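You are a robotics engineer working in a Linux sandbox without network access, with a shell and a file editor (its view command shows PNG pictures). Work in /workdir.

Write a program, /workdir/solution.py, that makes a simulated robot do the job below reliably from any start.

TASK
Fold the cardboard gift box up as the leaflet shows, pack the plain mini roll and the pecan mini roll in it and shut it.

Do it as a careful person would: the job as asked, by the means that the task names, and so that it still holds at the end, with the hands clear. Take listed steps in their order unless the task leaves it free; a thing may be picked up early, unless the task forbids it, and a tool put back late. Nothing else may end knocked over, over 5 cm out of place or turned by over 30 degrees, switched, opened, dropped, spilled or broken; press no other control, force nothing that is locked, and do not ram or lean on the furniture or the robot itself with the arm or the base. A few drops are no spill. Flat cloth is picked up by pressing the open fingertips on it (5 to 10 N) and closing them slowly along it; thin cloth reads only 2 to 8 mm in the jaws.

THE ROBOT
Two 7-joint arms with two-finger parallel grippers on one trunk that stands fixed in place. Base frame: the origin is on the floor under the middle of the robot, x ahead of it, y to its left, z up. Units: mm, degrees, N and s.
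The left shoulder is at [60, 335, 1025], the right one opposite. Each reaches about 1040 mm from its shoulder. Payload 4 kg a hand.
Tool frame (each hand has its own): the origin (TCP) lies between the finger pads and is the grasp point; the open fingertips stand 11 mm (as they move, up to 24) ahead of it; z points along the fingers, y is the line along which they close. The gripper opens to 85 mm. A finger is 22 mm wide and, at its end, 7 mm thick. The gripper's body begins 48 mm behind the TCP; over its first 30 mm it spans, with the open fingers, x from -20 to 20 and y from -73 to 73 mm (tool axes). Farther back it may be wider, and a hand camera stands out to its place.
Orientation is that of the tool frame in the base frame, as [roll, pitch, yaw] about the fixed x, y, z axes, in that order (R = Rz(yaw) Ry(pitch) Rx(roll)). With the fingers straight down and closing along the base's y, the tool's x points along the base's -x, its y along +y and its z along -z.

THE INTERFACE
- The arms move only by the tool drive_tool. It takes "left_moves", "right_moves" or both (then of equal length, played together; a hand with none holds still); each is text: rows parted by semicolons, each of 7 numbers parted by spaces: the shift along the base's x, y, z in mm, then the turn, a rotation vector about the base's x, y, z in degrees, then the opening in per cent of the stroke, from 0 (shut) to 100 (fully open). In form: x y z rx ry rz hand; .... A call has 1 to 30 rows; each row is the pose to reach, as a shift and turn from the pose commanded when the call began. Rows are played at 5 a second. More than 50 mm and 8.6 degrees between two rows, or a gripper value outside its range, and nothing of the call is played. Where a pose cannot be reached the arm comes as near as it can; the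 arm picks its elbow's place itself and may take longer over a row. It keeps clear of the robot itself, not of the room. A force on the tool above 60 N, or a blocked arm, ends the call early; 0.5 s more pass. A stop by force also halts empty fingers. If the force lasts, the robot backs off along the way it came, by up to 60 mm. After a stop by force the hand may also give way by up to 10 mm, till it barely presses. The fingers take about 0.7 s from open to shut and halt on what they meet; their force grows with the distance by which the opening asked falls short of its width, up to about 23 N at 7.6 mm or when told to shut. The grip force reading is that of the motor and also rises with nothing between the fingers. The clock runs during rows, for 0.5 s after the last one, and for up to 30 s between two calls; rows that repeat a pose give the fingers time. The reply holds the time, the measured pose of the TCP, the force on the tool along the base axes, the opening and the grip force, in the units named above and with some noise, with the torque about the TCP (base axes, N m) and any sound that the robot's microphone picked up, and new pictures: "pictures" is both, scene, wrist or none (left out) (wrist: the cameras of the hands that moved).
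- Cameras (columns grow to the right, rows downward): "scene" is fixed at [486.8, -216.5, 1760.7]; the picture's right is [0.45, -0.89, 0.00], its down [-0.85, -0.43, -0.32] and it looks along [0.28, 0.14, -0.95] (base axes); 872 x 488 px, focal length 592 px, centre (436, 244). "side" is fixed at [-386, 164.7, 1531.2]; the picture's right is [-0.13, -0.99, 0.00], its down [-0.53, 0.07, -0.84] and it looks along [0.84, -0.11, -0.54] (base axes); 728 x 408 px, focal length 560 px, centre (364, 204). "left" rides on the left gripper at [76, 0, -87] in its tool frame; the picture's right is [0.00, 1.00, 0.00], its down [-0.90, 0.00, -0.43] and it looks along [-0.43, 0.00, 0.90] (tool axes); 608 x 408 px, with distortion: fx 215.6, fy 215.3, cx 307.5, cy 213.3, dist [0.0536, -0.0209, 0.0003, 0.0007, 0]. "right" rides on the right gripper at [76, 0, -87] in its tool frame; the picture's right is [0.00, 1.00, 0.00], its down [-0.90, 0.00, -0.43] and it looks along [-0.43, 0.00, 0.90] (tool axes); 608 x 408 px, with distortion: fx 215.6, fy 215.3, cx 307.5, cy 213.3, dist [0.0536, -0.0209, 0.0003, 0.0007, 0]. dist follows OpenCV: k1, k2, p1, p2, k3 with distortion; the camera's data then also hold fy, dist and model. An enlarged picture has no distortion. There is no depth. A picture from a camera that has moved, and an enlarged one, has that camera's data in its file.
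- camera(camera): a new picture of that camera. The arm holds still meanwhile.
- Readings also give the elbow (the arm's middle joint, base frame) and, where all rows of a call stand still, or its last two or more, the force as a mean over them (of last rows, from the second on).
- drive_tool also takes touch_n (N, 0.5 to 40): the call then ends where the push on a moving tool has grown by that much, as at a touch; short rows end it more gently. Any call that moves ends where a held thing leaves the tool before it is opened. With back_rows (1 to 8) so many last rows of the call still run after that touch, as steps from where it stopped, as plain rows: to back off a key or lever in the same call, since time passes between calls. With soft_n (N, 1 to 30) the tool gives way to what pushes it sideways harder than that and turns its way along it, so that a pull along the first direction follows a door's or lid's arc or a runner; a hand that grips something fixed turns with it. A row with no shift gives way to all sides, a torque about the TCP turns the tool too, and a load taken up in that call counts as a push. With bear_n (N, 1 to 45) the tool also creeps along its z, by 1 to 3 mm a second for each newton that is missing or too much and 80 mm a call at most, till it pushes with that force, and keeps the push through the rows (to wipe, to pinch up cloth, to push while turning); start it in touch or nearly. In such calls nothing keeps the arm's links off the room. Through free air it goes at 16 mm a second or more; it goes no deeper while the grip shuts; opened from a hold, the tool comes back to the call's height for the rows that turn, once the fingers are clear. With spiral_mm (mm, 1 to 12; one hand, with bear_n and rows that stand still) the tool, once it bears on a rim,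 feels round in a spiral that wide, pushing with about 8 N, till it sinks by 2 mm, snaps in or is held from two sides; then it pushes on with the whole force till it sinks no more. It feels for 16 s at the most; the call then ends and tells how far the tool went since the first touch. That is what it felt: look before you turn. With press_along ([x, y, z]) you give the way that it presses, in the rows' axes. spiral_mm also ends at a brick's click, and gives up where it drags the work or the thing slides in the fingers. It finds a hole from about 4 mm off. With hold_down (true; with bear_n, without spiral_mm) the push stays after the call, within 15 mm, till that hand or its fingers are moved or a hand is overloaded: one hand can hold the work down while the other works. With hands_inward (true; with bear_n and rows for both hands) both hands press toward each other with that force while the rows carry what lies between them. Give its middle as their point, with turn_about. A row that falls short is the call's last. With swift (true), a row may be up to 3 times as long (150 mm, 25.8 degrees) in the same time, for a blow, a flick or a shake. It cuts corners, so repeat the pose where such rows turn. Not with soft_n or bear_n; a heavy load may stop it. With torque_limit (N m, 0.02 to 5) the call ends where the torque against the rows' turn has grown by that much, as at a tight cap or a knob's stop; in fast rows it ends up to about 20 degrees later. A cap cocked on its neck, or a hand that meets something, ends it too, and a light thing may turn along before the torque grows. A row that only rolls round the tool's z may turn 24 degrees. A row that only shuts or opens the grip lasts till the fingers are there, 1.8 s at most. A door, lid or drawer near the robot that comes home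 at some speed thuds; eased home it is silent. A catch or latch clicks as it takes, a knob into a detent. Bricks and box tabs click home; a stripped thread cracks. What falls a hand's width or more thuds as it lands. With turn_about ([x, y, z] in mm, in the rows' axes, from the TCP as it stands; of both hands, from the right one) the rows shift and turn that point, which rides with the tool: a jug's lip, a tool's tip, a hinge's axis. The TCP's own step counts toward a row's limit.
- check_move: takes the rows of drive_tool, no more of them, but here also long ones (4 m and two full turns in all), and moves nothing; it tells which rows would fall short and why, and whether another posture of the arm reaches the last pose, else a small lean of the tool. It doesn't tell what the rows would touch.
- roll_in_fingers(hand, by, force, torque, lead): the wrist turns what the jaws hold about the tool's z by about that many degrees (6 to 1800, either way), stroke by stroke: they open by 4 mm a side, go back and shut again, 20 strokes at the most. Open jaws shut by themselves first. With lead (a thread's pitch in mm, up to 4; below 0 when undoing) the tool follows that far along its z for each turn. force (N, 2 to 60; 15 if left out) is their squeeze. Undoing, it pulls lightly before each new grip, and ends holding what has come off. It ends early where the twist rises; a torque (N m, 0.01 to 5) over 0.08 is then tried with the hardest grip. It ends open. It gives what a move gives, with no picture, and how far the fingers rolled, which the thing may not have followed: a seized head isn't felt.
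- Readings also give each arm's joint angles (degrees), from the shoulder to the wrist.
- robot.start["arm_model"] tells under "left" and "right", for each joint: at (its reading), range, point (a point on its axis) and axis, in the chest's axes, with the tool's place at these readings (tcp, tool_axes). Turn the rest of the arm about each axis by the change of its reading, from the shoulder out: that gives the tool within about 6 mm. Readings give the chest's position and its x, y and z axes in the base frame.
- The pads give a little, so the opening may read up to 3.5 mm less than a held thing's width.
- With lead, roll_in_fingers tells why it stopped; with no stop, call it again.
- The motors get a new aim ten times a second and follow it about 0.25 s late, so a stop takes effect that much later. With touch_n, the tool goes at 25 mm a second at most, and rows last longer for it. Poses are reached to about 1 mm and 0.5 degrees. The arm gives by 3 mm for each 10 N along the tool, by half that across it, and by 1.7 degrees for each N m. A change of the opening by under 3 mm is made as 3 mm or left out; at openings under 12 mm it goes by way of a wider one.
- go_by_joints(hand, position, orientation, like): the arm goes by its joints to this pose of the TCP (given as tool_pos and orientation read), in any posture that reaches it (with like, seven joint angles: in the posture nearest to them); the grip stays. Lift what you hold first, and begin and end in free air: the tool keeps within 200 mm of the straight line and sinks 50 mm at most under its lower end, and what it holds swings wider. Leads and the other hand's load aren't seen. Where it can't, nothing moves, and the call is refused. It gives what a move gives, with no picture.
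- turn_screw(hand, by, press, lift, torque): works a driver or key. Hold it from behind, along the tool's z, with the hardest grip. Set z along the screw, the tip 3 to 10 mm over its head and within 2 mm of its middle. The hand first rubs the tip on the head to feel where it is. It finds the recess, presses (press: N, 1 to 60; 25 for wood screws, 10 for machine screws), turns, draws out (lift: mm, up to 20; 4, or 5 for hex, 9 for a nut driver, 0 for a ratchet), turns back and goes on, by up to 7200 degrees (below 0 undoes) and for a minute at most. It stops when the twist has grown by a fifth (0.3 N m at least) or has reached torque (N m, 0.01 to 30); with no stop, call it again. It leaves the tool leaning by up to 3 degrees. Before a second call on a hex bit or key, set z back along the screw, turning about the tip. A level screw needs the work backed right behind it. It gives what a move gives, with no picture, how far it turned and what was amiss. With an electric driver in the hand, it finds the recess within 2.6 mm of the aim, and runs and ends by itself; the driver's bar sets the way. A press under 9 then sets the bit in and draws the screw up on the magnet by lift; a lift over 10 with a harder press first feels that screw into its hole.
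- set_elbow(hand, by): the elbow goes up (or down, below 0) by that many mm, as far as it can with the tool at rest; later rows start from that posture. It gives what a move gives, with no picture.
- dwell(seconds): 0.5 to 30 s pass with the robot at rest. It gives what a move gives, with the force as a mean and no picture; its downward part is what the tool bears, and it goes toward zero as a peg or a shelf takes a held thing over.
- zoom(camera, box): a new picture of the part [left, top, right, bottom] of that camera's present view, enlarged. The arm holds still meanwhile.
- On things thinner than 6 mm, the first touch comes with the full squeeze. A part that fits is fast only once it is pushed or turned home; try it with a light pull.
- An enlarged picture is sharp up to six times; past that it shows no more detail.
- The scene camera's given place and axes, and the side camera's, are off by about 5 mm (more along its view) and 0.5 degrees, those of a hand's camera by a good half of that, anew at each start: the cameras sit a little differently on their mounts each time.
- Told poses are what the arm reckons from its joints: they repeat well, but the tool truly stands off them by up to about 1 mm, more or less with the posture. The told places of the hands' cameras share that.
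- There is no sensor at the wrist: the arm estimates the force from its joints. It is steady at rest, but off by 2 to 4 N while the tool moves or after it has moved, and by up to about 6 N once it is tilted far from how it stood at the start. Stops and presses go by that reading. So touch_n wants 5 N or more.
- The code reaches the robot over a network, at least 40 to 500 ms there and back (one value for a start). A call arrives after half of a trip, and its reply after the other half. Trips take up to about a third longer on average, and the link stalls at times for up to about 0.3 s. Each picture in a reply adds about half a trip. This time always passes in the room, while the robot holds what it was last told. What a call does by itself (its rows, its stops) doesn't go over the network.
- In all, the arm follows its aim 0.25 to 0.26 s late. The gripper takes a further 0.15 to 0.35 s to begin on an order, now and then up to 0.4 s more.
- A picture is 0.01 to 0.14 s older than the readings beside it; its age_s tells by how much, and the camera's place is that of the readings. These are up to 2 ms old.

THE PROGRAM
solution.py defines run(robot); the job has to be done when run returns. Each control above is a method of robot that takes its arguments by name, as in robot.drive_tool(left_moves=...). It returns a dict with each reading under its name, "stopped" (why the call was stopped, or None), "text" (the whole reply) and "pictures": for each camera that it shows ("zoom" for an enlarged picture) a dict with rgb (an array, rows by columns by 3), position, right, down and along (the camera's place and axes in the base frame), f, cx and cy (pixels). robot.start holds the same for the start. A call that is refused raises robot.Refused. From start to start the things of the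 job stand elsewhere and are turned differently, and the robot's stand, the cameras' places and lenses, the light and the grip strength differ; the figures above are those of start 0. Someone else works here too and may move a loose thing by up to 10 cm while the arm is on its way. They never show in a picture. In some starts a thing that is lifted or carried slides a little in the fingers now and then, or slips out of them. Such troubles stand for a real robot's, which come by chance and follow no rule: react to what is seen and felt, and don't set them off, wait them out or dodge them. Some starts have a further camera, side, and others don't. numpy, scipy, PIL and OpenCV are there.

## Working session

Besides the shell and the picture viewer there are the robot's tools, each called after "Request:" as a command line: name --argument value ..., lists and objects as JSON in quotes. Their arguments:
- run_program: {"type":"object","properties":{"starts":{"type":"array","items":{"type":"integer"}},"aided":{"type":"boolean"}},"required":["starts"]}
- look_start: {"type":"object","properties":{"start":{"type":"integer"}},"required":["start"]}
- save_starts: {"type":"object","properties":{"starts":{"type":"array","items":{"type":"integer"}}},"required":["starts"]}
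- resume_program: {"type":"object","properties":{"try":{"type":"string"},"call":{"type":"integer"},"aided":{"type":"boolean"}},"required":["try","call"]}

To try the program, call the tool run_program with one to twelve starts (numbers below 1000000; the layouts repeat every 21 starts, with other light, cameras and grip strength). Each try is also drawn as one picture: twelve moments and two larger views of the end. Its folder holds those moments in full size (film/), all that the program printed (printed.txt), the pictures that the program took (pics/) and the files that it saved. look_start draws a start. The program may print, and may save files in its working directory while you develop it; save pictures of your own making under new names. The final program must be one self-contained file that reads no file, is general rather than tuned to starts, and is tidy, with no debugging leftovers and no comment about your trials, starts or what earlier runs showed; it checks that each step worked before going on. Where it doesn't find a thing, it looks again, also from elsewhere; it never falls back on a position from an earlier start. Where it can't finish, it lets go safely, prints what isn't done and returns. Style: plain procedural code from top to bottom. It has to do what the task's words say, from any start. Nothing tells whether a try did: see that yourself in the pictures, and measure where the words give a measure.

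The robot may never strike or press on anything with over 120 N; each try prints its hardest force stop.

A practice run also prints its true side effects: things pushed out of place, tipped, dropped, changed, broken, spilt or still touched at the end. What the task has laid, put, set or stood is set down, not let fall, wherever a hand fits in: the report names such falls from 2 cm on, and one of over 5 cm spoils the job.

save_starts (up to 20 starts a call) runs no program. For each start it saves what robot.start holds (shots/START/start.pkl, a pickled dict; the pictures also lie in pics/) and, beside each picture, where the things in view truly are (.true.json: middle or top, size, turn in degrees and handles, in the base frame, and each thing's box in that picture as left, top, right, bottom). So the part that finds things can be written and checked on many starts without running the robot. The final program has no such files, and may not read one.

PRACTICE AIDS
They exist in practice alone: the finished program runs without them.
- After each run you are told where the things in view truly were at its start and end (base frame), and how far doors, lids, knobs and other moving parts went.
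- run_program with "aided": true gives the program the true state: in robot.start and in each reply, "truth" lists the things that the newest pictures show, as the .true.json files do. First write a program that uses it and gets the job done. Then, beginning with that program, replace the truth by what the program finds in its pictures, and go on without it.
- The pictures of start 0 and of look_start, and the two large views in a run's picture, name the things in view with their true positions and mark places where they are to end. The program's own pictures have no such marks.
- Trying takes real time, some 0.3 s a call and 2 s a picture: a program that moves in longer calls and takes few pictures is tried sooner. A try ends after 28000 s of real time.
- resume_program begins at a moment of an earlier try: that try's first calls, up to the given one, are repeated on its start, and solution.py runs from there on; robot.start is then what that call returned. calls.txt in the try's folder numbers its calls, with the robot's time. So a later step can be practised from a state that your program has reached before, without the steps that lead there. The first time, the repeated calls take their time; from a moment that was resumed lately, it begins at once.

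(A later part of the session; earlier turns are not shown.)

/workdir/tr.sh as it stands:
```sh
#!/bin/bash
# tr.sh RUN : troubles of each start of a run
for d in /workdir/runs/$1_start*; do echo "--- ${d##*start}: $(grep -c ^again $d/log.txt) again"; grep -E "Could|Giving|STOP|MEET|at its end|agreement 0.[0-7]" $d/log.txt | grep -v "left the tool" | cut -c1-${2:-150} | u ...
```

View /workdir/my/a.png

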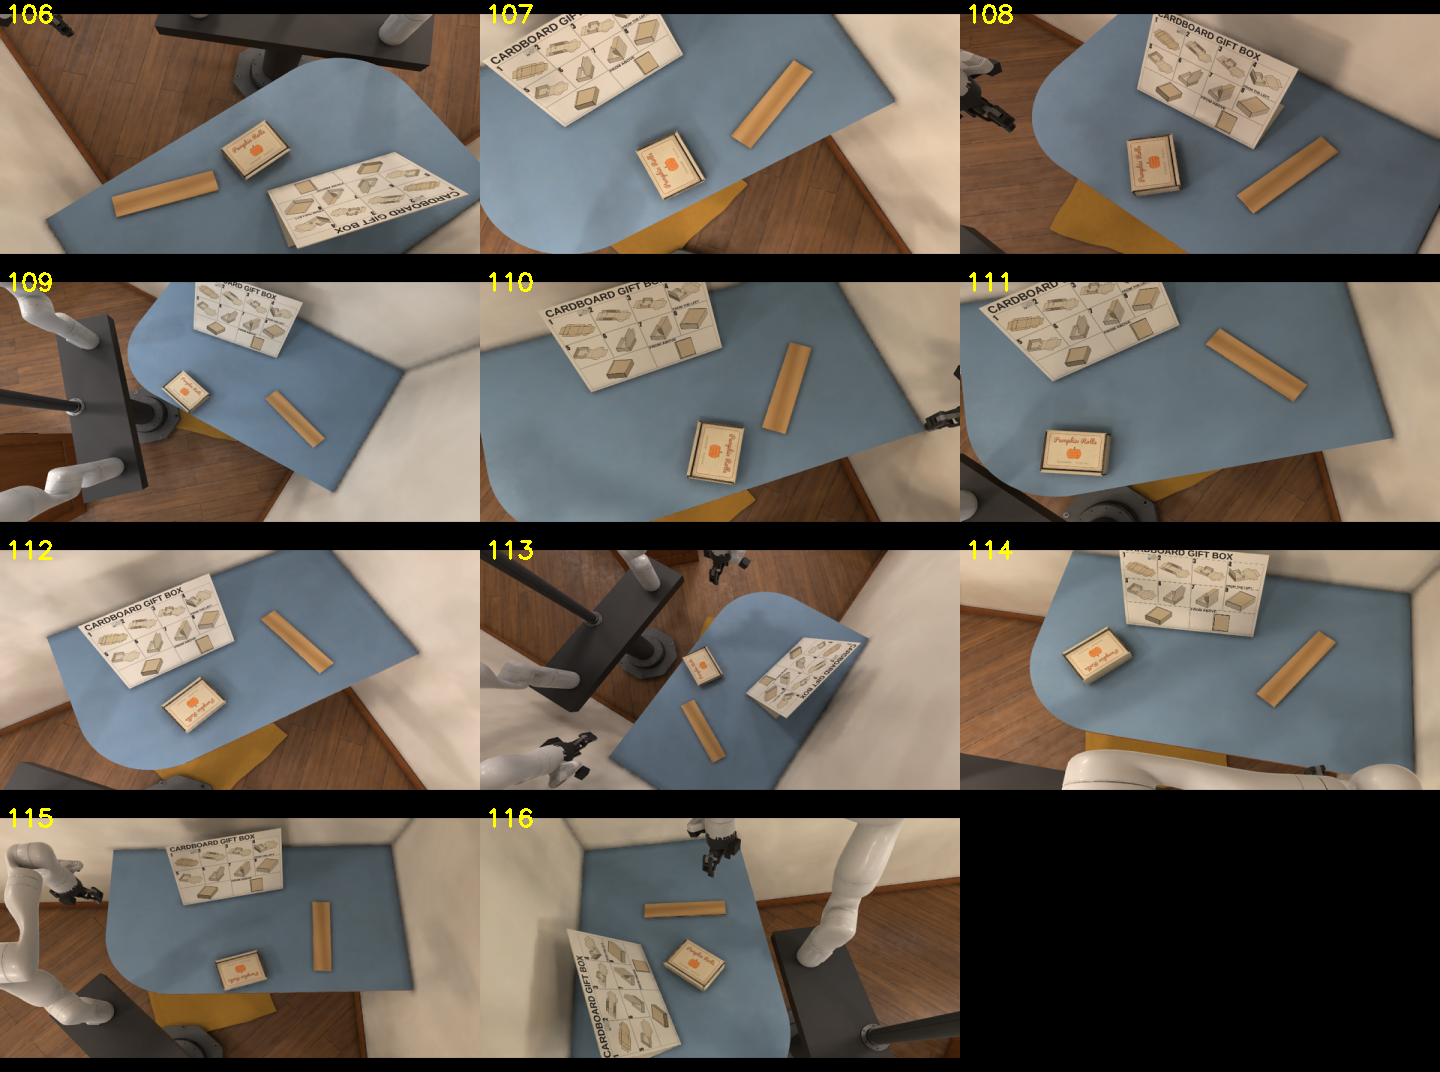

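Request:
run_program --starts '[105,117,118,119,120,121,122,123,124,125]' --aided true

```text
start 105: the program ran to its end; ended at 1556 s after 760 calls; force stops 0; side effects: none; picture: runs/098_start105/film.png
truly, at the start (base frame, mm): cardboard gift box middle [561.0, 26.0, 741.0], turned 12.0 degrees; plain mini roll middle [990.0, -88.0, 767.0], turned -111.0 degrees; cardboard gift box inside top [560.0, 28.0, 743.0], turned 12.0 degrees; pecan mini roll middle [934.0, -238.0, 767.0], turned -111.0 degrees; cardboard gift box lid middle [527.0, 190.0, 741.0], turned to -0.0 degrees (shut 90.0, open 0.0); cardboard gift box back wall middle [543.0, 111.0, 741.0], turned to -0.0 degrees (shut 90.0, open 0.0); cardboard gift box left lid wing middle [431.0, 173.0, 741.0], turned to 0.0 degrees (shut 90.0, open 0.0); cardboard gift box lid flap middle [512.0, 265.0, 741.0], turned to 0.0 degrees (shut 90.0, open 0.0); cardboard gift box left back ear middle [437.0, 88.0, 741.0], turned to 0.0 degrees (shut 90.0, open 0.0); cardboard gift box right lid wing middle [622.0, 212.0, 741.0], turned to 0.0 degrees (shut 90.0, open 0.0); cardboard gift box right back ear middle [650.0, 132.0, 741.0], turned to 0.0 degrees (shut 90.0, open 0.0); cardboard gift box left side middle [454.0, 4.0, 741.0], turned to 0.0 degrees (shut 90.0, open 0.0); cardboard gift box inner wall middle [589.0, -113.0, 741.0], turned to -0.0 degrees (shut 90.0, open 0.0); cardboard gift box right side middle [667.0, 48.0, 741.0], turned to 0.0 degrees (shut 90.0, open 0.0); leaflet middle [791.0, 267.0, 873.0], turned -37.0 degrees; cardboard gift box wall top middle [584.0, -86.0, 741.0], turned to -0.0 degrees (shut 90.0, open 0.0)
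truly, at the end (base frame, mm): cardboard gift box middle [549.0, 77.0, 741.0], turned 151.0 degrees; plain mini roll middle [532.0, 45.0, 762.0], turned -29.0 degrees; cardboard gift box inside top [549.0, 75.0, 743.0], turned 151.0 degrees; pecan mini roll middle [556.0, 92.0, 762.0], turned -30.0 degrees
truly, parts that move: cardboard gift box lid turns from 90 (shut) to 0 (open) degrees: -0 at the start, -0.2 to 94.5 on the way, 94.5 at the end; cardboard gift box back wall turns from 90 (shut) to 0 (open) degrees: -0 at the start, -1 to 89.4 on the way, 87.9 at the end; cardboard gift box left lid wing turns from 90 (shut) to 0 (open) degrees: 0 at the start, 0 to 171.7 on the way, 100.3 at the end; cardboard gift box lid flap turns from 90 (shut) to 0 (open) degrees: 0 at the start, -1.8 to 106.4 on the way, 85.2 at the end; cardboard gift box left back ear turns from 90 (shut) to 0 (open) degrees: 0 at the start, -30.2 to 150.2 on the way, 89.7 at the end; cardboard gift box right lid wing turns from 90 (shut) to 0 (open) degrees: 0 at the start, 0 to 169.5 on the way, 99.3 at the end; cardboard gift box right back ear turns from 90 (shut) to 0 (open) degrees: 0 at the start, -25 to 150.1 on the way, 89.4 at the end; cardboard gift box left side turns from 90 (shut) to 0 (open) degrees: 0 at the start, 0 to 147.4 on the way, 89.6 at the end

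start 117: the program ran to its end; ended at 1216 s after 615 calls; force stops 0; side effects: none; picture: runs/098_start117/film.png
truly, at the start (base frame, mm): cardboard gift box middle [559.0, 88.0, 741.0], turned 93.0 degrees; plain mini roll middle [928.0, -89.0, 767.0], turned -153.0 degrees; cardboard gift box inside top [557.0, 87.0, 743.0], turned 93.0 degrees; pecan mini roll middle [785.0, -162.0, 767.0], turned -153.0 degrees; cardboard gift box right side middle [553.0, 196.0, 741.0], turned to 0.0 degrees (shut 90.0, open 0.0); cardboard gift box right back ear middle [468.0, 191.0, 741.0], turned to 0.0 degrees (shut 90.0, open 0.0); cardboard gift box back wall middle [473.0, 83.0, 741.0], turned to -0.0 degrees (shut 90.0, open 0.0); cardboard gift box right front ear middle [641.0, 201.0, 741.0], turned to -0.0 degrees (shut 90.0, open 0.0); cardboard gift box right lid wing middle [384.0, 176.0, 741.0], turned to 0.0 degrees (shut 90.0, open 0.0); cardboard gift box front wall middle [645.0, 92.0, 741.0], turned to -0.0 degrees (shut 90.0, open 0.0); cardboard gift box lid middle [392.0, 79.0, 741.0], turned to -0.0 degrees (shut 90.0, open 0.0); cardboard gift box wall top middle [673.0, 94.0, 741.0], turned to -0.0 degrees (shut 90.0, open 0.0); leaflet middle [742.0, 316.0, 873.0], turned -32.0 degrees; cardboard gift box left back ear middle [479.0, -25.0, 741.0], turned to 0.0 degrees (shut 90.0, open 0.0); cardboard gift box inner wall middle [701.0, 95.0, 741.0], turned to -0.0 degrees (shut 90.0, open 0.0); cardboard gift box left side middle [565.0, -21.0, 741.0], turned to 0.0 degrees (shut 90.0, open 0.0)
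truly, at the end (base frame, mm): cardboard gift box middle [473.0, 23.0, 741.0], turned -60.0 degrees; plain mini roll middle [928.0, -89.0, 767.0], turned -153.0 degrees; cardboard gift box inside top [475.0, 24.0, 743.0], turned -60.0 degrees; pecan mini roll middle [785.0, -162.0, 767.0], turned -153.0 degrees
truly, parts that move: cardboard gift box right side turns from 90 (shut) to 0 (open) degrees: 0 at the start, 0 to 146.9 on the way, 89.8 at the end; cardboard gift box right back ear turns from 90 (shut) to 0 (open) degrees: 0 at the start, -28.3 to 150.2 on the way, 87 at the end; cardboard gift box back wall turns from 90 (shut) to 0 (open) degrees: -0 at the start, -1.1 to 86.5 on the way, 35.8 at the end; cardboard gift box right front ear turns from 90 (shut) to 0 (open) degrees: -0 at the start, -28.3 to 150 on the way, 89.6 at the end; cardboard gift box right lid wing turns from 90 (shut) to 0 (open) degrees: 0 at the start, 0 to 172 on the way, 101.4 at the end; cardboard gift box front wall turns from 90 (shut) to 0 (open) degrees: -0 at the start, -0.8 to 90.7 on the way, 89.4 at the end; cardboard gift box lid turns from 90 (shut) to 0 (open) degrees: -0 at the start, -0.7 to 14.1 on the way, -0.3 at the end; cardboard gift box wall top turns from 90 (shut) to 0 (open) degrees: -0 at the start, -0.5 to 95.1 on the way, 93.5 at the end

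start 118: the program ran to its end; ended at 1563 s after 821 calls; force stops 0; side effects: none; picture: runs/098_start118/film.png
truly, at the start (base frame, mm): cardboard gift box middle [612.0, 59.0, 741.0], turned 29.0 degrees; plain mini roll middle [839.0, -164.0, 767.0], turned 30.0 degrees; cardboard gift box inside top [611.0, 60.0, 743.0], turned 29.0 degrees; pecan mini roll middle [977.0, -83.0, 767.0], turned 30.0 degrees; cardboard gift box left front ear middle [559.0, -70.0, 741.0], turned to -0.0 degrees (shut 90.0, open 0.0); cardboard gift box left lid wing middle [444.0, 161.0, 741.0], turned to 0.0 degrees (shut 90.0, open 0.0); cardboard gift box left back ear middle [475.0, 82.0, 741.0], turned to 0.0 degrees (shut 90.0, open 0.0); cardboard gift box lid middle [531.0, 205.0, 741.0], turned to -0.0 degrees (shut 90.0, open 0.0); cardboard gift box back wall middle [570.0, 134.0, 741.0], turned to -0.0 degrees (shut 90.0, open 0.0); cardboard gift box left side middle [516.0, 6.0, 741.0], turned to 0.0 degrees (shut 90.0, open 0.0); cardboard gift box inner wall middle [680.0, -65.0, 741.0], turned to -0.0 degrees (shut 90.0, open 0.0); cardboard gift box lid flap middle [494.0, 272.0, 741.0], turned to 0.0 degrees (shut 90.0, open 0.0); cardboard gift box wall top middle [667.0, -41.0, 741.0], turned to -0.0 degrees (shut 90.0, open 0.0); cardboard gift box front wall middle [653.0, -17.0, 741.0], turned to -0.0 degrees (shut 90.0, open 0.0); cardboard gift box right lid wing middle [615.0, 255.0, 741.0], turned to 0.0 degrees (shut 90.0, open 0.0); cardboard gift box right back ear middle [665.0, 186.0, 741.0], turned to 0.0 degrees (shut 90.0, open 0.0)
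truly, at the end (base frame, mm): cardboard gift box middle [574.0, 174.0, 741.0], turned 44.0 degrees; plain mini roll middle [552.0, 201.0, 762.0], turned 44.0 degrees; cardboard gift box inside top [573.0, 175.0, 743.0], turned 44.0 degrees; pecan mini roll middle [588.0, 161.0, 762.0], turned 44.0 degrees
truly, parts that move: cardboard gift box left front ear turns from 90 (shut) to 0 (open) degrees: -0 at the start, -28.4 to 150 on the way, 89.6 at the end; cardboard gift box left lid wing turns from 90 (shut) to 0 (open) degrees: 0 at the start, 0 to 169.5 on the way, 99.2 at the end; cardboard gift box left back ear turns from 90 (shut) to 0 (open) degrees: 0 at the start, -28.4 to 149.7 on the way, 89.5 at the end; cardboard gift box lid turns from 90 (shut) to 0 (open) degrees: -0 at the start, -0.6 to 94.8 on the way, 94.8 at the end; cardboard gift box back wall turns from 90 (shut) to 0 (open) degrees: -0 at the start, -1.1 to 88.4 on the way, 88.2 at the end; cardboard gift box left side turns from 90 (shut) to 0 (open) degrees: 0 at the start, 0 to 147 on the way, 89.7 at the end; cardboard gift box inner wall turns from 90 (shut) to 0 (open) degrees: -0 at the start, -0.2 to 124.9 on the way, 86.3 at the end; cardboard gift box lid flap turns from 90 (shut) to 0 (open) degrees: 0 at the start, -1.4 to 103.9 on the way, 85 at the end

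start 119: the program ran to its end; ended at 1363 s after 700 calls; force stops 0; side effects: none; picture: runs/098_start119/film.png
truly, at the start (base frame, mm): cardboard gift box middle [439.0, -252.0, 741.0], turned 38.0 degrees; plain mini roll middle [355.0, -571.0, 767.0], turned -65.0 degrees; cardboard gift box inside top [438.0, -250.0, 743.0], turned 38.0 degrees; pecan mini roll middle [423.0, -716.0, 767.0], turned -65.0 degrees; cardboard gift box right lid wing middle [413.0, -57.0, 741.0], turned to 0.0 degrees (shut 90.0, open 0.0); cardboard gift box lid flap middle [290.0, -58.0, 741.0], turned to 0.0 degrees (shut 90.0, open 0.0); cardboard gift box lid middle [337.0, -119.0, 741.0], turned to -0.0 degrees (shut 90.0, open 0.0); cardboard gift box right back ear middle [473.0, -117.0, 741.0], turned to 0.0 degrees (shut 90.0, open 0.0); cardboard gift box back wall middle [386.0, -183.0, 741.0], turned to -0.0 degrees (shut 90.0, open 0.0); narrow serving board middle [389.0, -644.0, 744.0], turned -155.0 degrees; cardboard gift box left front ear middle [406.0, -387.0, 741.0], turned to -0.0 degrees (shut 90.0, open 0.0); cardboard gift box left lid wing middle [258.0, -176.0, 741.0], turned to 0.0 degrees (shut 90.0, open 0.0); cardboard gift box right side middle [525.0, -185.0, 741.0], turned to 0.0 degrees (shut 90.0, open 0.0); cardboard gift box left side middle [353.0, -318.0, 741.0], turned to 0.0 degrees (shut 90.0, open 0.0); cardboard gift box left back ear middle [301.0, -250.0, 741.0], turned to 0.0 degrees (shut 90.0, open 0.0); cardboard gift box inner wall middle [525.0, -364.0, 741.0], turned to -0.0 degrees (shut 90.0, open 0.0)
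truly, at the end (base frame, mm): cardboard gift box middle [556.0, -76.0, 741.0], turned 138.0 degrees; plain mini roll middle [533.0, -102.0, 762.0], turned -43.0 degrees; cardboard gift box inside top [554.0, -77.0, 743.0], turned 138.0 degrees; pecan mini roll middle [568.0, -63.0, 762.0], turned -43.0 degrees; narrow serving board middle [390.0, -646.0, 744.0], turned -155.0 degrees
truly, parts that move: cardboard gift box right lid wing turns from 90 (shut) to 0 (open) degrees: 0 at the start, 0 to 168.7 on the way, 98.8 at the end; cardboard gift box lid flap turns from 90 (shut) to 0 (open) degrees: 0 at the start, -1.7 to 107.6 on the way, 85.4 at the end; cardboard gift box lid turns from 90 (shut) to 0 (open) degrees: -0 at the start, -0.2 to 94.4 on the way, 94.4 at the end; cardboard gift box right back ear turns from 90 (shut) to 0 (open) degrees: 0 at the start, -27.9 to 149.9 on the way, 89.5 at the end; cardboard gift box back wall turns from 90 (shut) to 0 (open) degrees: -0 at the start, -0.9 to 90.5 on the way, 88 at the end; cardboard gift box left front ear turns from 90 (shut) to 0 (open) degrees: -0 at the start, -44.2 to 149.7 on the way, 89.6 at the end; cardboard gift box left lid wing turns from 90 (shut) to 0 (open) degrees: 0 at the start, 0 to 169.2 on the way, 98.9 at the end; cardboard gift box right side turns from 90 (shut) to 0 (open) degrees: 0 at the start, 0 to 146.5 on the way, 89.6 at the end

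start 120: the program ran to its end; ended at 1341 s after 709 calls; force stops 0; side effects: none; picture: runs/098_start120/film.png
truly, at the start (base frame, mm): cardboard gift box middle [645.0, 218.0, 741.0], turned -157.0 degrees; plain mini roll middle [690.0, -137.0, 767.0], turned -33.0 degrees; cardboard gift box inside top [646.0, 217.0, 743.0], turned -157.0 degrees; pecan mini roll middle [824.0, -225.0, 767.0], turned -33.0 degrees; cardboard gift box right front ear middle [511.0, 256.0, 741.0], turned to -0.0 degrees (shut 90.0, open 0.0); cardboard gift box front wall middle [612.0, 298.0, 741.0], turned to -0.0 degrees (shut 90.0, open 0.0); cardboard gift box wall top middle [601.0, 323.0, 741.0], turned to -0.0 degrees (shut 90.0, open 0.0); cardboard gift box right side middle [545.0, 176.0, 741.0], turned to 0.0 degrees (shut 90.0, open 0.0); cardboard gift box inner wall middle [590.0, 349.0, 741.0], turned to -0.0 degrees (shut 90.0, open 0.0); cardboard gift box right back ear middle [579.0, 97.0, 741.0], turned to 0.0 degrees (shut 90.0, open 0.0); cardboard gift box left front ear middle [711.0, 341.0, 741.0], turned to -0.0 degrees (shut 90.0, open 0.0); cardboard gift box back wall middle [679.0, 139.0, 741.0], turned to -0.0 degrees (shut 90.0, open 0.0); cardboard gift box left side middle [745.0, 261.0, 741.0], turned to 0.0 degrees (shut 90.0, open 0.0); cardboard gift box right lid wing middle [622.0, 23.0, 741.0], turned to 0.0 degrees (shut 90.0, open 0.0); cardboard gift box left back ear middle [779.0, 182.0, 741.0], turned to 0.0 degrees (shut 90.0, open 0.0); narrow serving board middle [757.0, -181.0, 744.0], turned -123.0 degrees
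truly, at the end (base frame, mm): cardboard gift box middle [596.0, 50.0, 741.0], turned 106.0 degrees; plain mini roll middle [561.0, 42.0, 762.0], turned -74.0 degrees; cardboard gift box inside top [594.0, 49.0, 743.0], turned 106.0 degrees; pecan mini roll middle [614.0, 56.0, 762.0], turned -74.0 degrees
truly, parts that move: cardboard gift box right front ear turns from 90 (shut) to 0 (open) degrees: -0 at the start, -33.2 to 150.4 on the way, 89.6 at the end; cardboard gift box front wall turns from 90 (shut) to 0 (open) degrees: -0 at the start, -0.3 to 90.6 on the way, 89.4 at the end; cardboard gift box wall top turns from 90 (shut) to 0 (open) degrees: -0 at the start, -0.6 to 95 on the way, 93 at the end; cardboard gift box right side turns from 90 (shut) to 0 (open) degrees: 0 at the start, 0 to 148.1 on the way, 89.7 at the end; cardboard gift box inner wall turns from 90 (shut) to 0 (open) degrees: -0 at the start, -1 to 126.3 on the way, 86.1 at the end; cardboard gift box right back ear turns from 90 (shut) to 0 (open) degrees: 0 at the start, -33.1 to 150.9 on the way, 89.5 at the end; cardboard gift box left front ear turns from 90 (shut) to 0 (open) degrees: -0 at the start, -22.9 to 150.2 on the way, 89.6 at the end; cardboard gift box back wall turns from 90 (shut) to 0 (open) degrees: -0 at the start, -1.2 to 90.5 on the way, 88.2 at the end

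start 121: the program ran to its end; ended at 1874 s after 834 calls; force stops 0; side effects: none; picture: runs/098_start121/film.png
truly, at the start (base frame, mm): cardboard gift box middle [578.0, 219.0, 741.0], turned -132.0 degrees; plain mini roll middle [978.0, -135.0, 767.0], turned 85.0 degrees; cardboard gift box inside top [579.0, 218.0, 743.0], turned -132.0 degrees; pecan mini roll middle [992.0, 24.0, 767.0], turned 85.0 degrees; cardboard gift box wall top middle [493.0, 295.0, 741.0], turned to -0.0 degrees (shut 90.0, open 0.0); cardboard gift box inner wall middle [473.0, 314.0, 741.0], turned to -0.0 degrees (shut 90.0, open 0.0); cardboard gift box front wall middle [514.0, 277.0, 741.0], turned to -0.0 degrees (shut 90.0, open 0.0); cardboard gift box right front ear middle [440.0, 197.0, 741.0], turned to -0.0 degrees (shut 90.0, open 0.0); cardboard gift box right side middle [505.0, 138.0, 741.0], turned to 0.0 degrees (shut 90.0, open 0.0); cardboard gift box left front ear middle [586.0, 358.0, 741.0], turned to -0.0 degrees (shut 90.0, open 0.0); cardboard gift box left side middle [651.0, 299.0, 741.0], turned to 0.0 degrees (shut 90.0, open 0.0); cardboard gift box back wall middle [642.0, 161.0, 741.0], turned to -0.0 degrees (shut 90.0, open 0.0); cardboard gift box right back ear middle [569.0, 81.0, 741.0], turned to 0.0 degrees (shut 90.0, open 0.0); cardboard gift box left back ear middle [714.0, 242.0, 741.0], turned to 0.0 degrees (shut 90.0, open 0.0); leaflet middle [808.0, 366.0, 873.0], turned -43.0 degrees; cardboard gift box lid middle [702.0, 107.0, 741.0], turned to -0.0 degrees (shut 90.0, open 0.0)
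truly, at the end (base frame, mm): cardboard gift box middle [452.0, 203.0, 741.0], turned -44.0 degrees; plain mini roll middle [478.0, 227.0, 762.0], turned -44.0 degrees; cardboard gift box inside top [453.0, 204.0, 743.0], turned -44.0 degrees; pecan mini roll middle [440.0, 188.0, 762.0], turned -44.0 degrees; cardboard gift box left back ear middle [452.0, 284.0, 766.0], turned to 89.4 degrees (shut 90.0, open 0.0); cardboard gift box left lid wing middle [400.0, 260.0, 770.0], turned to 98.1 degrees (shut 90.0, open 0.0); cardboard gift box left side middle [391.0, 261.0, 766.0], turned to 89.7 degrees (shut 90.0, open 0.0)
truly, parts that move: cardboard gift box wall top turns from 90 (shut) to 0 (open) degrees: -0 at the start, -0.5 to 94.2 on the way, 92.9 at the end; cardboard gift box inner wall turns from 90 (shut) to 0 (open) degrees: -0 at the start, -0.4 to 128.6 on the way, 86.3 at the end; cardboard gift box front wall turns from 90 (shut) to 0 (open) degrees: -0 at the start, -0.4 to 90.6 on the way, 89.4 at the end; cardboard gift box right front ear turns from 90 (shut) to 0 (open) degrees: -0 at the start, -28.6 to 150.1 on the way, 89.6 at the end; cardboard gift box right side turns from 90 (shut) to 0 (open) degrees: 0 at the start, 0 to 147 on the way, 89.7 at the end; cardboard gift box left front ear turns from 90 (shut) to 0 (open) degrees: -0 at the start, -27.9 to 150.4 on the way, 89.6 at the end; cardboard gift box left side turns from 90 (shut) to 0 (open) degrees: 0 at the start, 0 to 146.8 on the way, 89.7 at the end; cardboard gift box back wall turns from 90 (shut) to 0 (open) degrees: -0 at the start, -1.6 to 89.1 on the way, 87.9 at the end

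start 122: the program ran to its end; ended at 1567 s after 858 calls; force stops 0; side effects: none; picture: runs/098_start122/film.png
truly, at the start (base frame, mm): cardboard gift box middle [582.0, 95.0, 741.0], turned 69.0 degrees; plain mini roll middle [844.0, -72.0, 767.0], turned -60.0 degrees; cardboard gift box inside top [580.0, 95.0, 743.0], turned 69.0 degrees; pecan mini roll middle [923.0, -211.0, 767.0], turned -60.0 degrees; cardboard gift box right lid wing middle [458.0, 247.0, 741.0], turned to 0.0 degrees (shut 90.0, open 0.0); cardboard gift box right back ear middle [541.0, 227.0, 741.0], turned to 0.0 degrees (shut 90.0, open 0.0); cardboard gift box lid middle [426.0, 155.0, 741.0], turned to -0.0 degrees (shut 90.0, open 0.0); cardboard gift box back wall middle [501.0, 126.0, 741.0], turned to -0.0 degrees (shut 90.0, open 0.0); cardboard gift box right side middle [621.0, 196.0, 741.0], turned to 0.0 degrees (shut 90.0, open 0.0); cardboard gift box lid flap middle [354.0, 183.0, 741.0], turned to 0.0 degrees (shut 90.0, open 0.0); cardboard gift box left side middle [542.0, -7.0, 741.0], turned to 0.0 degrees (shut 90.0, open 0.0); cardboard gift box left front ear middle [624.0, -38.0, 741.0], turned to -0.0 degrees (shut 90.0, open 0.0); cardboard gift box left lid wing middle [388.0, 65.0, 741.0], turned to 0.0 degrees (shut 90.0, open 0.0); cardboard gift box left back ear middle [462.0, 25.0, 741.0], turned to 0.0 degrees (shut 90.0, open 0.0); cardboard gift box right front ear middle [702.0, 164.0, 741.0], turned to -0.0 degrees (shut 90.0, open 0.0); cardboard gift box front wall middle [662.0, 63.0, 741.0], turned to -0.0 degrees (shut 90.0, open 0.0)
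truly, at the end (base frame, mm): cardboard gift box middle [576.0, 151.0, 741.0], turned 30.0 degrees; plain mini roll middle [559.0, 182.0, 762.0], turned -150.0 degrees; cardboard gift box inside top [576.0, 152.0, 743.0], turned 30.0 degrees; pecan mini roll middle [584.0, 135.0, 762.0], turned 29.0 degrees
truly, parts that move: cardboard gift box right lid wing turns from 90 (shut) to 0 (open) degrees: 0 at the start, 0 to 169.4 on the way, 98 at the end; cardboard gift box right back ear turns from 90 (shut) to 0 (open) degrees: 0 at the start, -29.2 to 149.3 on the way, 89.4 at the end; cardboard gift box lid turns from 90 (shut) to 0 (open) degrees: -0 at the start, -0.3 to 95.2 on the way, 95.2 at the end; cardboard gift box back wall turns from 90 (shut) to 0 (open) degrees: -0 at the start, -1.5 to 88.1 on the way, 87.6 at the end; cardboard gift box right side turns from 90 (shut) to 0 (open) degrees: 0 at the start, 0 to 147.2 on the way, 89.7 at the end; cardboard gift box lid flap turns from 90 (shut) to 0 (open) degrees: 0 at the start, -1.6 to 104.4 on the way, 84.5 at the end; cardboard gift box left side turns from 90 (shut) to 0 (open) degrees: 0 at the start, 0 to 148.1 on the way, 89.8 at the end; cardboard gift box left front ear turns from 90 (shut) to 0 (open) degrees: -0 at the start, -33.4 to 149.4 on the way, 89.6 at the end

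start 123: the program ran to its end; ended at 1404 s after 681 calls; force stops 0; side effects: none; picture: runs/098_start123/film.png
truly, at the start (base frame, mm): cardboard gift box middle [488.0, 153.0, 741.0], turned 58.0 degrees; plain mini roll middle [778.0, 49.0, 767.0], turned -111.0 degrees; cardboard gift box inside top [487.0, 154.0, 743.0], turned 58.0 degrees; pecan mini roll middle [721.0, -100.0, 767.0], turned -111.0 degrees; cardboard gift box right back ear middle [474.0, 290.0, 741.0], turned to 0.0 degrees (shut 90.0, open 0.0); cardboard gift box right side middle [546.0, 245.0, 741.0], turned to 0.0 degrees (shut 90.0, open 0.0); cardboard gift box back wall middle [415.0, 199.0, 741.0], turned to -0.0 degrees (shut 90.0, open 0.0); cardboard gift box right lid wing middle [397.0, 326.0, 741.0], turned to 0.0 degrees (shut 90.0, open 0.0); cardboard gift box lid middle [347.0, 242.0, 741.0], turned to -0.0 degrees (shut 90.0, open 0.0); cardboard gift box right front ear middle [620.0, 198.0, 741.0], turned to -0.0 degrees (shut 90.0, open 0.0); cardboard gift box front wall middle [561.0, 107.0, 741.0], turned to -0.0 degrees (shut 90.0, open 0.0); cardboard gift box wall top middle [584.0, 92.0, 741.0], turned to -0.0 degrees (shut 90.0, open 0.0); cardboard gift box left back ear middle [358.0, 107.0, 741.0], turned to 0.0 degrees (shut 90.0, open 0.0); cardboard gift box left side middle [430.0, 61.0, 741.0], turned to 0.0 degrees (shut 90.0, open 0.0); cardboard gift box lid flap middle [282.0, 283.0, 741.0], turned to 0.0 degrees (shut 90.0, open 0.0); cardboard gift box left lid wing middle [292.0, 162.0, 741.0], turned to 0.0 degrees (shut 90.0, open 0.0)
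truly, at the end (base frame, mm): cardboard gift box middle [475.0, 226.0, 741.0], turned -43.0 degrees; plain mini roll middle [499.0, 253.0, 762.0], turned 137.0 degrees; cardboard gift box inside top [476.0, 227.0, 743.0], turned -43.0 degrees; pecan mini roll middle [461.0, 214.0, 762.0], turned -43.0 degrees; cardboard gift box left back ear middle [473.0, 307.0, 766.0], turned to 89.4 degrees (shut 90.0, open 0.0); cardboard gift box left lid wing middle [422.0, 281.0, 770.0], turned to 100.5 degrees (shut 90.0, open 0.0); cardboard gift box left side middle [413.0, 283.0, 766.0], turned to 89.8 degrees (shut 90.0, open 0.0)
truly, parts that move: cardboard gift box right back ear turns from 90 (shut) to 0 (open) degrees: 0 at the start, -27.9 to 150.1 on the way, 89.4 at the end; cardboard gift box right side turns from 90 (shut) to 0 (open) degrees: 0 at the start, 0 to 146.7 on the way, 89.8 at the end; cardboard gift box back wall turns from 90 (shut) to 0 (open) degrees: -0 at the start, -1.8 to 87.6 on the way, 87.6 at the end; cardboard gift box right lid wing turns from 90 (shut) to 0 (open) degrees: 0 at the start, 0 to 170.9 on the way, 100.4 at the end; cardboard gift box lid turns from 90 (shut) to 0 (open) degrees: -0 at the start, -0.8 to 95.1 on the way, 94.8 at the end; cardboard gift box right front ear turns from 90 (shut) to 0 (open) degrees: -0 at the start, -27.9 to 150.2 on the way, 89.6 at the end; cardboard gift box front wall turns from 90 (shut) to 0 (open) degrees: -0 at the start, -0.2 to 90.7 on the way, 89.4 at the end; cardboard gift box wall top turns from 90 (shut) to 0 (open) degrees: -0 at the start, -0.5 to 94.6 on the way, 93.3 at the end

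start 124: the program ran to its end; ended at 1582 s after 778 calls; force stops 0; side effects: none; picture: runs/098_start124/film.png
truly, at the start (base frame, mm): cardboard gift box middle [697.0, 270.0, 741.0], turned 47.0 degrees; plain mini roll middle [659.0, -273.0, 767.0], turned 98.0 degrees; cardboard gift box inside top [695.0, 271.0, 743.0], turned 47.0 degrees; pecan mini roll middle [636.0, -115.0, 767.0], turned 98.0 degrees; cardboard gift box left lid wing middle [505.0, 313.0, 741.0], turned to 0.0 degrees (shut 90.0, open 0.0); cardboard gift box left back ear middle [560.0, 248.0, 741.0], turned to 0.0 degrees (shut 90.0, open 0.0); cardboard gift box lid middle [573.0, 383.0, 741.0], turned to -0.0 degrees (shut 90.0, open 0.0); cardboard gift box lid flap middle [517.0, 435.0, 741.0], turned to -0.0 degrees (shut 90.0, open 0.0); cardboard gift box back wall middle [633.0, 328.0, 741.0], turned to -0.0 degrees (shut 90.0, open 0.0); cardboard gift box left side middle [623.0, 190.0, 741.0], turned to 0.0 degrees (shut 90.0, open 0.0); cardboard gift box right lid wing middle [637.0, 457.0, 741.0], turned to 0.0 degrees (shut 90.0, open 0.0); narrow serving board middle [647.0, -194.0, 744.0], turned 8.0 degrees; cardboard gift box right back ear middle [707.0, 408.0, 741.0], turned to 0.0 degrees (shut 90.0, open 0.0); cardboard gift box left front ear middle [688.0, 131.0, 741.0], turned to 0.0 degrees (shut 90.0, open 0.0); cardboard gift box front wall middle [760.0, 212.0, 741.0], turned to -0.0 degrees (shut 90.0, open 0.0); cardboard gift box right side middle [770.0, 350.0, 741.0], turned to -0.0 degrees (shut 90.0, open 0.0)
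truly, at the end (base frame, mm): cardboard gift box middle [669.0, 149.0, 741.0], turned 44.0 degrees; plain mini roll middle [647.0, 178.0, 762.0], turned 44.0 degrees; cardboard gift box inside top [667.0, 150.0, 743.0], turned 44.0 degrees; pecan mini roll middle [681.0, 138.0, 762.0], turned -136.0 degrees; cardboard gift box back wall middle [625.0, 194.0, 766.0], turned to 87.8 degrees (shut 90.0, open 0.0); cardboard gift box right back ear middle [669.0, 231.0, 766.0], turned to 89.4 degrees (shut 90.0, open 0.0); cardboard gift box left back ear middle [587.0, 152.0, 766.0], turned to 89.4 degrees (shut 90.0, open 0.0); cardboard gift box lid middle [664.0, 154.0, 788.0], turned to 94.4 degrees (shut 90.0, open 0.0); narrow serving board middle [649.0, -194.0, 744.0], turned 8.0 degrees
truly, parts that move: cardboard gift box left lid wing turns from 90 (shut) to 0 (open) degrees: 0 at the start, 0 to 166.5 on the way, 96.9 at the end; cardboard gift box left back ear turns from 90 (shut) to 0 (open) degrees: 0 at the start, -27.8 to 150.4 on the way, 89.4 at the end; cardboard gift box lid turns from 90 (shut) to 0 (open) degrees: -0 at the start, -0.7 to 94.4 on the way, 94.4 at the end; cardboard gift box lid flap turns from 90 (shut) to 0 (open) degrees: -0 at the start, -1.4 to 104.5 on the way, 85.3 at the end; cardboard gift box back wall turns from 90 (shut) to 0 (open) degrees: -0 at the start, -1.6 to 88.3 on the way, 87.8 at the end; cardboard gift box left side turns from 90 (shut) to 0 (open) degrees: 0 at the start, 0 to 146.2 on the way, 89.6 at the end; cardboard gift box right lid wing turns from 90 (shut) to 0 (open) degrees: 0 at the start, 0 to 172 on the way, 100.5 at the end; cardboard gift box right back ear turns from 90 (shut) to 0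 (open) degrees: 0 at the start, -27.9 to 150.2 on the way, 89.4 at the end

start 125: the program ran to its end; ended at 1384 s after 756 calls; force stops 0; side effects: none; picture: runs/098_start125/film.png
truly, at the start (base frame, mm): cardboard gift box middle [571.0, 162.0, 741.0], turned 12.0 degrees; plain mini roll middle [707.0, -185.0, 767.0], turned 16.0 degrees; cardboard gift box inside top [571.0, 164.0, 743.0], turned 12.0 degrees; pecan mini roll middle [861.0, -141.0, 767.0], turned 16.0 degrees; cardboard gift box inner wall middle [601.0, 24.0, 741.0], turned to -0.0 degrees (shut 90.0, open 0.0); cardboard gift box left front ear middle [483.0, 54.0, 741.0], turned to -0.0 degrees (shut 90.0, open 0.0); cardboard gift box wall top middle [595.0, 51.0, 741.0], turned to -0.0 degrees (shut 90.0, open 0.0); cardboard gift box left lid wing middle [440.0, 308.0, 741.0], turned to 0.0 degrees (shut 90.0, open 0.0); cardboard gift box left back ear middle [447.0, 223.0, 741.0], turned to 0.0 degrees (shut 90.0, open 0.0); cardboard gift box back wall middle [553.0, 247.0, 741.0], turned to -0.0 degrees (shut 90.0, open 0.0); cardboard gift box lid middle [536.0, 326.0, 741.0], turned to -0.0 degrees (shut 90.0, open 0.0); cardboard gift box front wall middle [589.0, 78.0, 741.0], turned to -0.0 degrees (shut 90.0, open 0.0); cardboard gift box left side middle [465.0, 139.0, 741.0], turned to -0.0 degrees (shut 90.0, open 0.0); cardboard gift box lid flap middle [520.0, 400.0, 741.0], turned to 0.0 degrees (shut 90.0, open 0.0); narrow serving board middle [784.0, -163.0, 744.0], turned -74.0 degrees; cardboard gift box right lid wing middle [631.0, 349.0, 741.0], turned to 0.0 degrees (shut 90.0, open 0.0)
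truly, at the end (base frame, mm): cardboard gift box middle [600.0, 151.0, 741.0], turned 44.0 degrees; plain mini roll middle [575.0, 177.0, 762.0], turned 44.0 degrees; cardboard gift box inside top [598.0, 153.0, 743.0], turned 44.0 degrees; pecan mini roll middle [612.0, 140.0, 762.0], turned 44.0 degrees; cardboard gift box right back ear middle [600.0, 233.0, 766.0], turned to 89.4 degrees (shut 90.0, open 0.0); cardboard gift box back wall middle [556.0, 197.0, 766.0], turned to 87.7 degrees (shut 90.0, open 0.0); cardboard gift box left back ear middle [518.0, 155.0, 766.0], turned to 89.4 degrees (shut 90.0, open 0.0); cardboard gift box lid middle [595.0, 157.0, 787.0], turned to 95.6 degrees (shut 90.0, open 0.0); cardboard gift box right lid wing middle [651.0, 208.0, 769.0], turned to 98.9 degrees (shut 90.0, open 0.0); cardboard gift box right side middle [660.0, 210.0, 766.0], turned to 89.8 degrees (shut 90.0, open 0.0); cardboard gift box left lid wing middle [540.0, 102.0, 769.0], turned to 98.2 degrees (shut 90.0, open 0.0); cardboard gift box left side middle [539.0, 93.0, 766.0], turned to 89.8 degrees (shut 90.0, open 0.0); cardboard gift box wall top middle [640.0, 109.0, 790.0], turned to 93.2 degrees (shut 90.0, open 0.0)
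truly, parts that move: cardboard gift box inner wall turns from 90 (shut) to 0 (open) degrees: -0 at the start, -0.9 to 124.4 on the way, 86 at the end; cardboard gift box left front ear turns from 90 (shut) to 0 (open) degrees: -0 at the start, -39.2 to 150.1 on the way, 89.6 at the end; cardboard gift box wall top turns from 90 (shut) to 0 (open) degrees: -0 at the start, -0.3 to 95.1 on the way, 93.2 at the end; cardboard gift box left lid wing turns from 90 (shut) to 0 (open) degrees: 0 at the start, 0 to 168.7 on the way, 98.2 at the end; cardboard gift box left back ear turns from 90 (shut) to 0 (open) degrees: 0 at the start, -39.2 to 149.8 on the way, 89.4 at the end; cardboard gift box back wall turns from 90 (shut) to 0 (open) degrees: -0 at the start, -0.9 to 89.3 on the way, 87.7 at the end; cardboard gift box lid turns from 90 (shut) to 0 (open) degrees: -0 at the start, -0.6 to 95.6 on the way, 95.6 at the end; cardboard gift box front wall turns from 90 (shut) to 0 (open) degrees: -0 at the start, -2 to 90.6 on the way, 89.4 at the end
```

```bash
cd /workdir; ./tr.sh 098 130; tail -22 runs/098_start117/log.txt | cut -c1-200; echo; grep -A12 '== fold in the right wing' runs/098_start105/log.txt | cut -c1-170 | head -14;  grep -h 'agreement' runs/09[5-8]_start*/log.txt | sort | uniq -c
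```

```text
--- 105: 0 again
      1 Could not shut the lid: the carton is folded otherwise than it seemed.
--- 117: 0 again
      4 Could not pack the plain roll: there is no nearer place for the plain roll.
      1 Giving up: the hands cannot pack the plain roll. Not done: pack the plain roll; pack the pecan roll; shut the lid.
--- 118: 0 again
--- 119: 0 again
--- 120: 0 again
--- 121: 0 again
      1     left hand out of reach, approached as far as the arm can: row 3 (row 3: joint 1, 7 at its end (1 is at the shoulder); short by
--- 122: 0 again
      1 Could not fold in the flap: the carton is not where it was.
--- 123: 0 again
--- 124: 0 again
      1     left hand out of reach, approached as far as the arm can: row 5 (row 5: joint 1 at its end (1 is at the shoulder); short by 32
--- 125: 0 again
== pack the plain roll
  find plain [928. -90.  26.] 767.0 [-0.2  0.7  0.  -0.5  0. ]
DIRECT None
Could not pack the plain roll: there is no nearer place for the plain roll.
SEEN #577 [472.  23. -60.] [-0.4 -0.8  0.1] WT 86/94 IW 94/86 BW 30/36 LID 7/-0
== pack the plain roll
  find plain [928. -90.  26.] 767.0 [-0.2  0.7  0.  -0.5  0. ]
DIRECT None
Could not pack the plain roll: there is no nearer place for the plain roll.
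SEEN #589 [473.  23. -59.] [ 0.  -0.3  0.2] WT 86/94 IW 94/86 BW 31/36 LID 7/-0
== pack the plain roll
  find plain [928. -89.  27.] 767.0 [ 0.4 -0.2  0.   0.5  0. ]
DIRECT None
Could not pack the plain roll: there is no nearer place for the plain roll.
SEEN #601 [473.  23. -60.] [-0.6 -0.3  0.2] WT 86/94 IW 94/86 BW 30/36 LID 7/-0
== pack the plain roll
  find plain [928. -90.  27.] 767.0 [0.7 0.2 0.  0.  0. ]
DIRECT None
Could not pack the plain roll: there is no nearer place for the plain roll.
SEEN #613 [473.  23. -60.] [-0.3 -0.3  0.2] WT 86/94 IW 94/86 BW 31/36 LID 7/-0
== pack the plain roll
Giving up: the hands cannot pack the plain roll. Not done: pack the plain roll; pack the pecan roll; shut the lid.

== fold in the right wing
PLAN 3.3 right 2 [575. -25. 135.] slide
  glance l [-0.8 -0.4 -0.2]
SEEN #447 [577. -26. 135.] [-0.7 -0.6  0.1] RS 85/90 FL 8/1 RW 7/0
== fold in the right wing
PLAN 0.4 right 2
  glance l [-0.6  0.9  0.1]
press #459 | l[ 39. -21.  31.] e[-5.2  3.7 16.4] F[ 1.5  6.3 27.3] w0.0 | r[-230.  550.  321.] e[0.3 0.3 0.3] F[-1.8 -0.8 -0.9] w85.1 | box[ 0. -5.  5.] y0 t3 FW=89 WT=87
  glance r [ 1.6 -2.2 -0.4]
stroke #465 | r[ -6.  44. 210.] e[-0.3  1.   0.3] F[-0.4  0.1 -1.7] w43.1 | box[-1.  0.  4.] y0 t3 IW=91 WT=88 RBE=89 BW=82 LID=6 LBE=89
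stroke #466 | r[ -5.  62. 170.] e[0.8 0.  0.9] F[-1.8  0.1 -4. ] w14.8 | box[-1.  0.  4.] y0 t2
stroke #482 | r[-25. 195. 200.] e[0.7 0.4 0.8] F[-1.6 -0.2 -0.9] w44.0 | box[-2.  1.  1.] y1 t0 LID=1 RW=100 BW=42 LBE=87 RBE=87
SEEN #490 [582. -22. 135.] [-1.1 -0.8 -0.2] FL 8/0 RW 97/100
== fold in the flap
      1   agreement 0.77 right
      1   agreement 0.80 left
      3   agreement 0.81 left
      1   agreement 0.81 right
      2   agreement 0.82 left
      2   agreement 0.83 left
      1   agreement 0.84 right
      1   agreement 0.85 left
      2   agreement 0.85 right
      1   agreement 0.86 left
      1   agreement 0.86 right
      2   agreement 0.87 left
      2   agreement 0.87 right
      4   agreement 0.88 left
```

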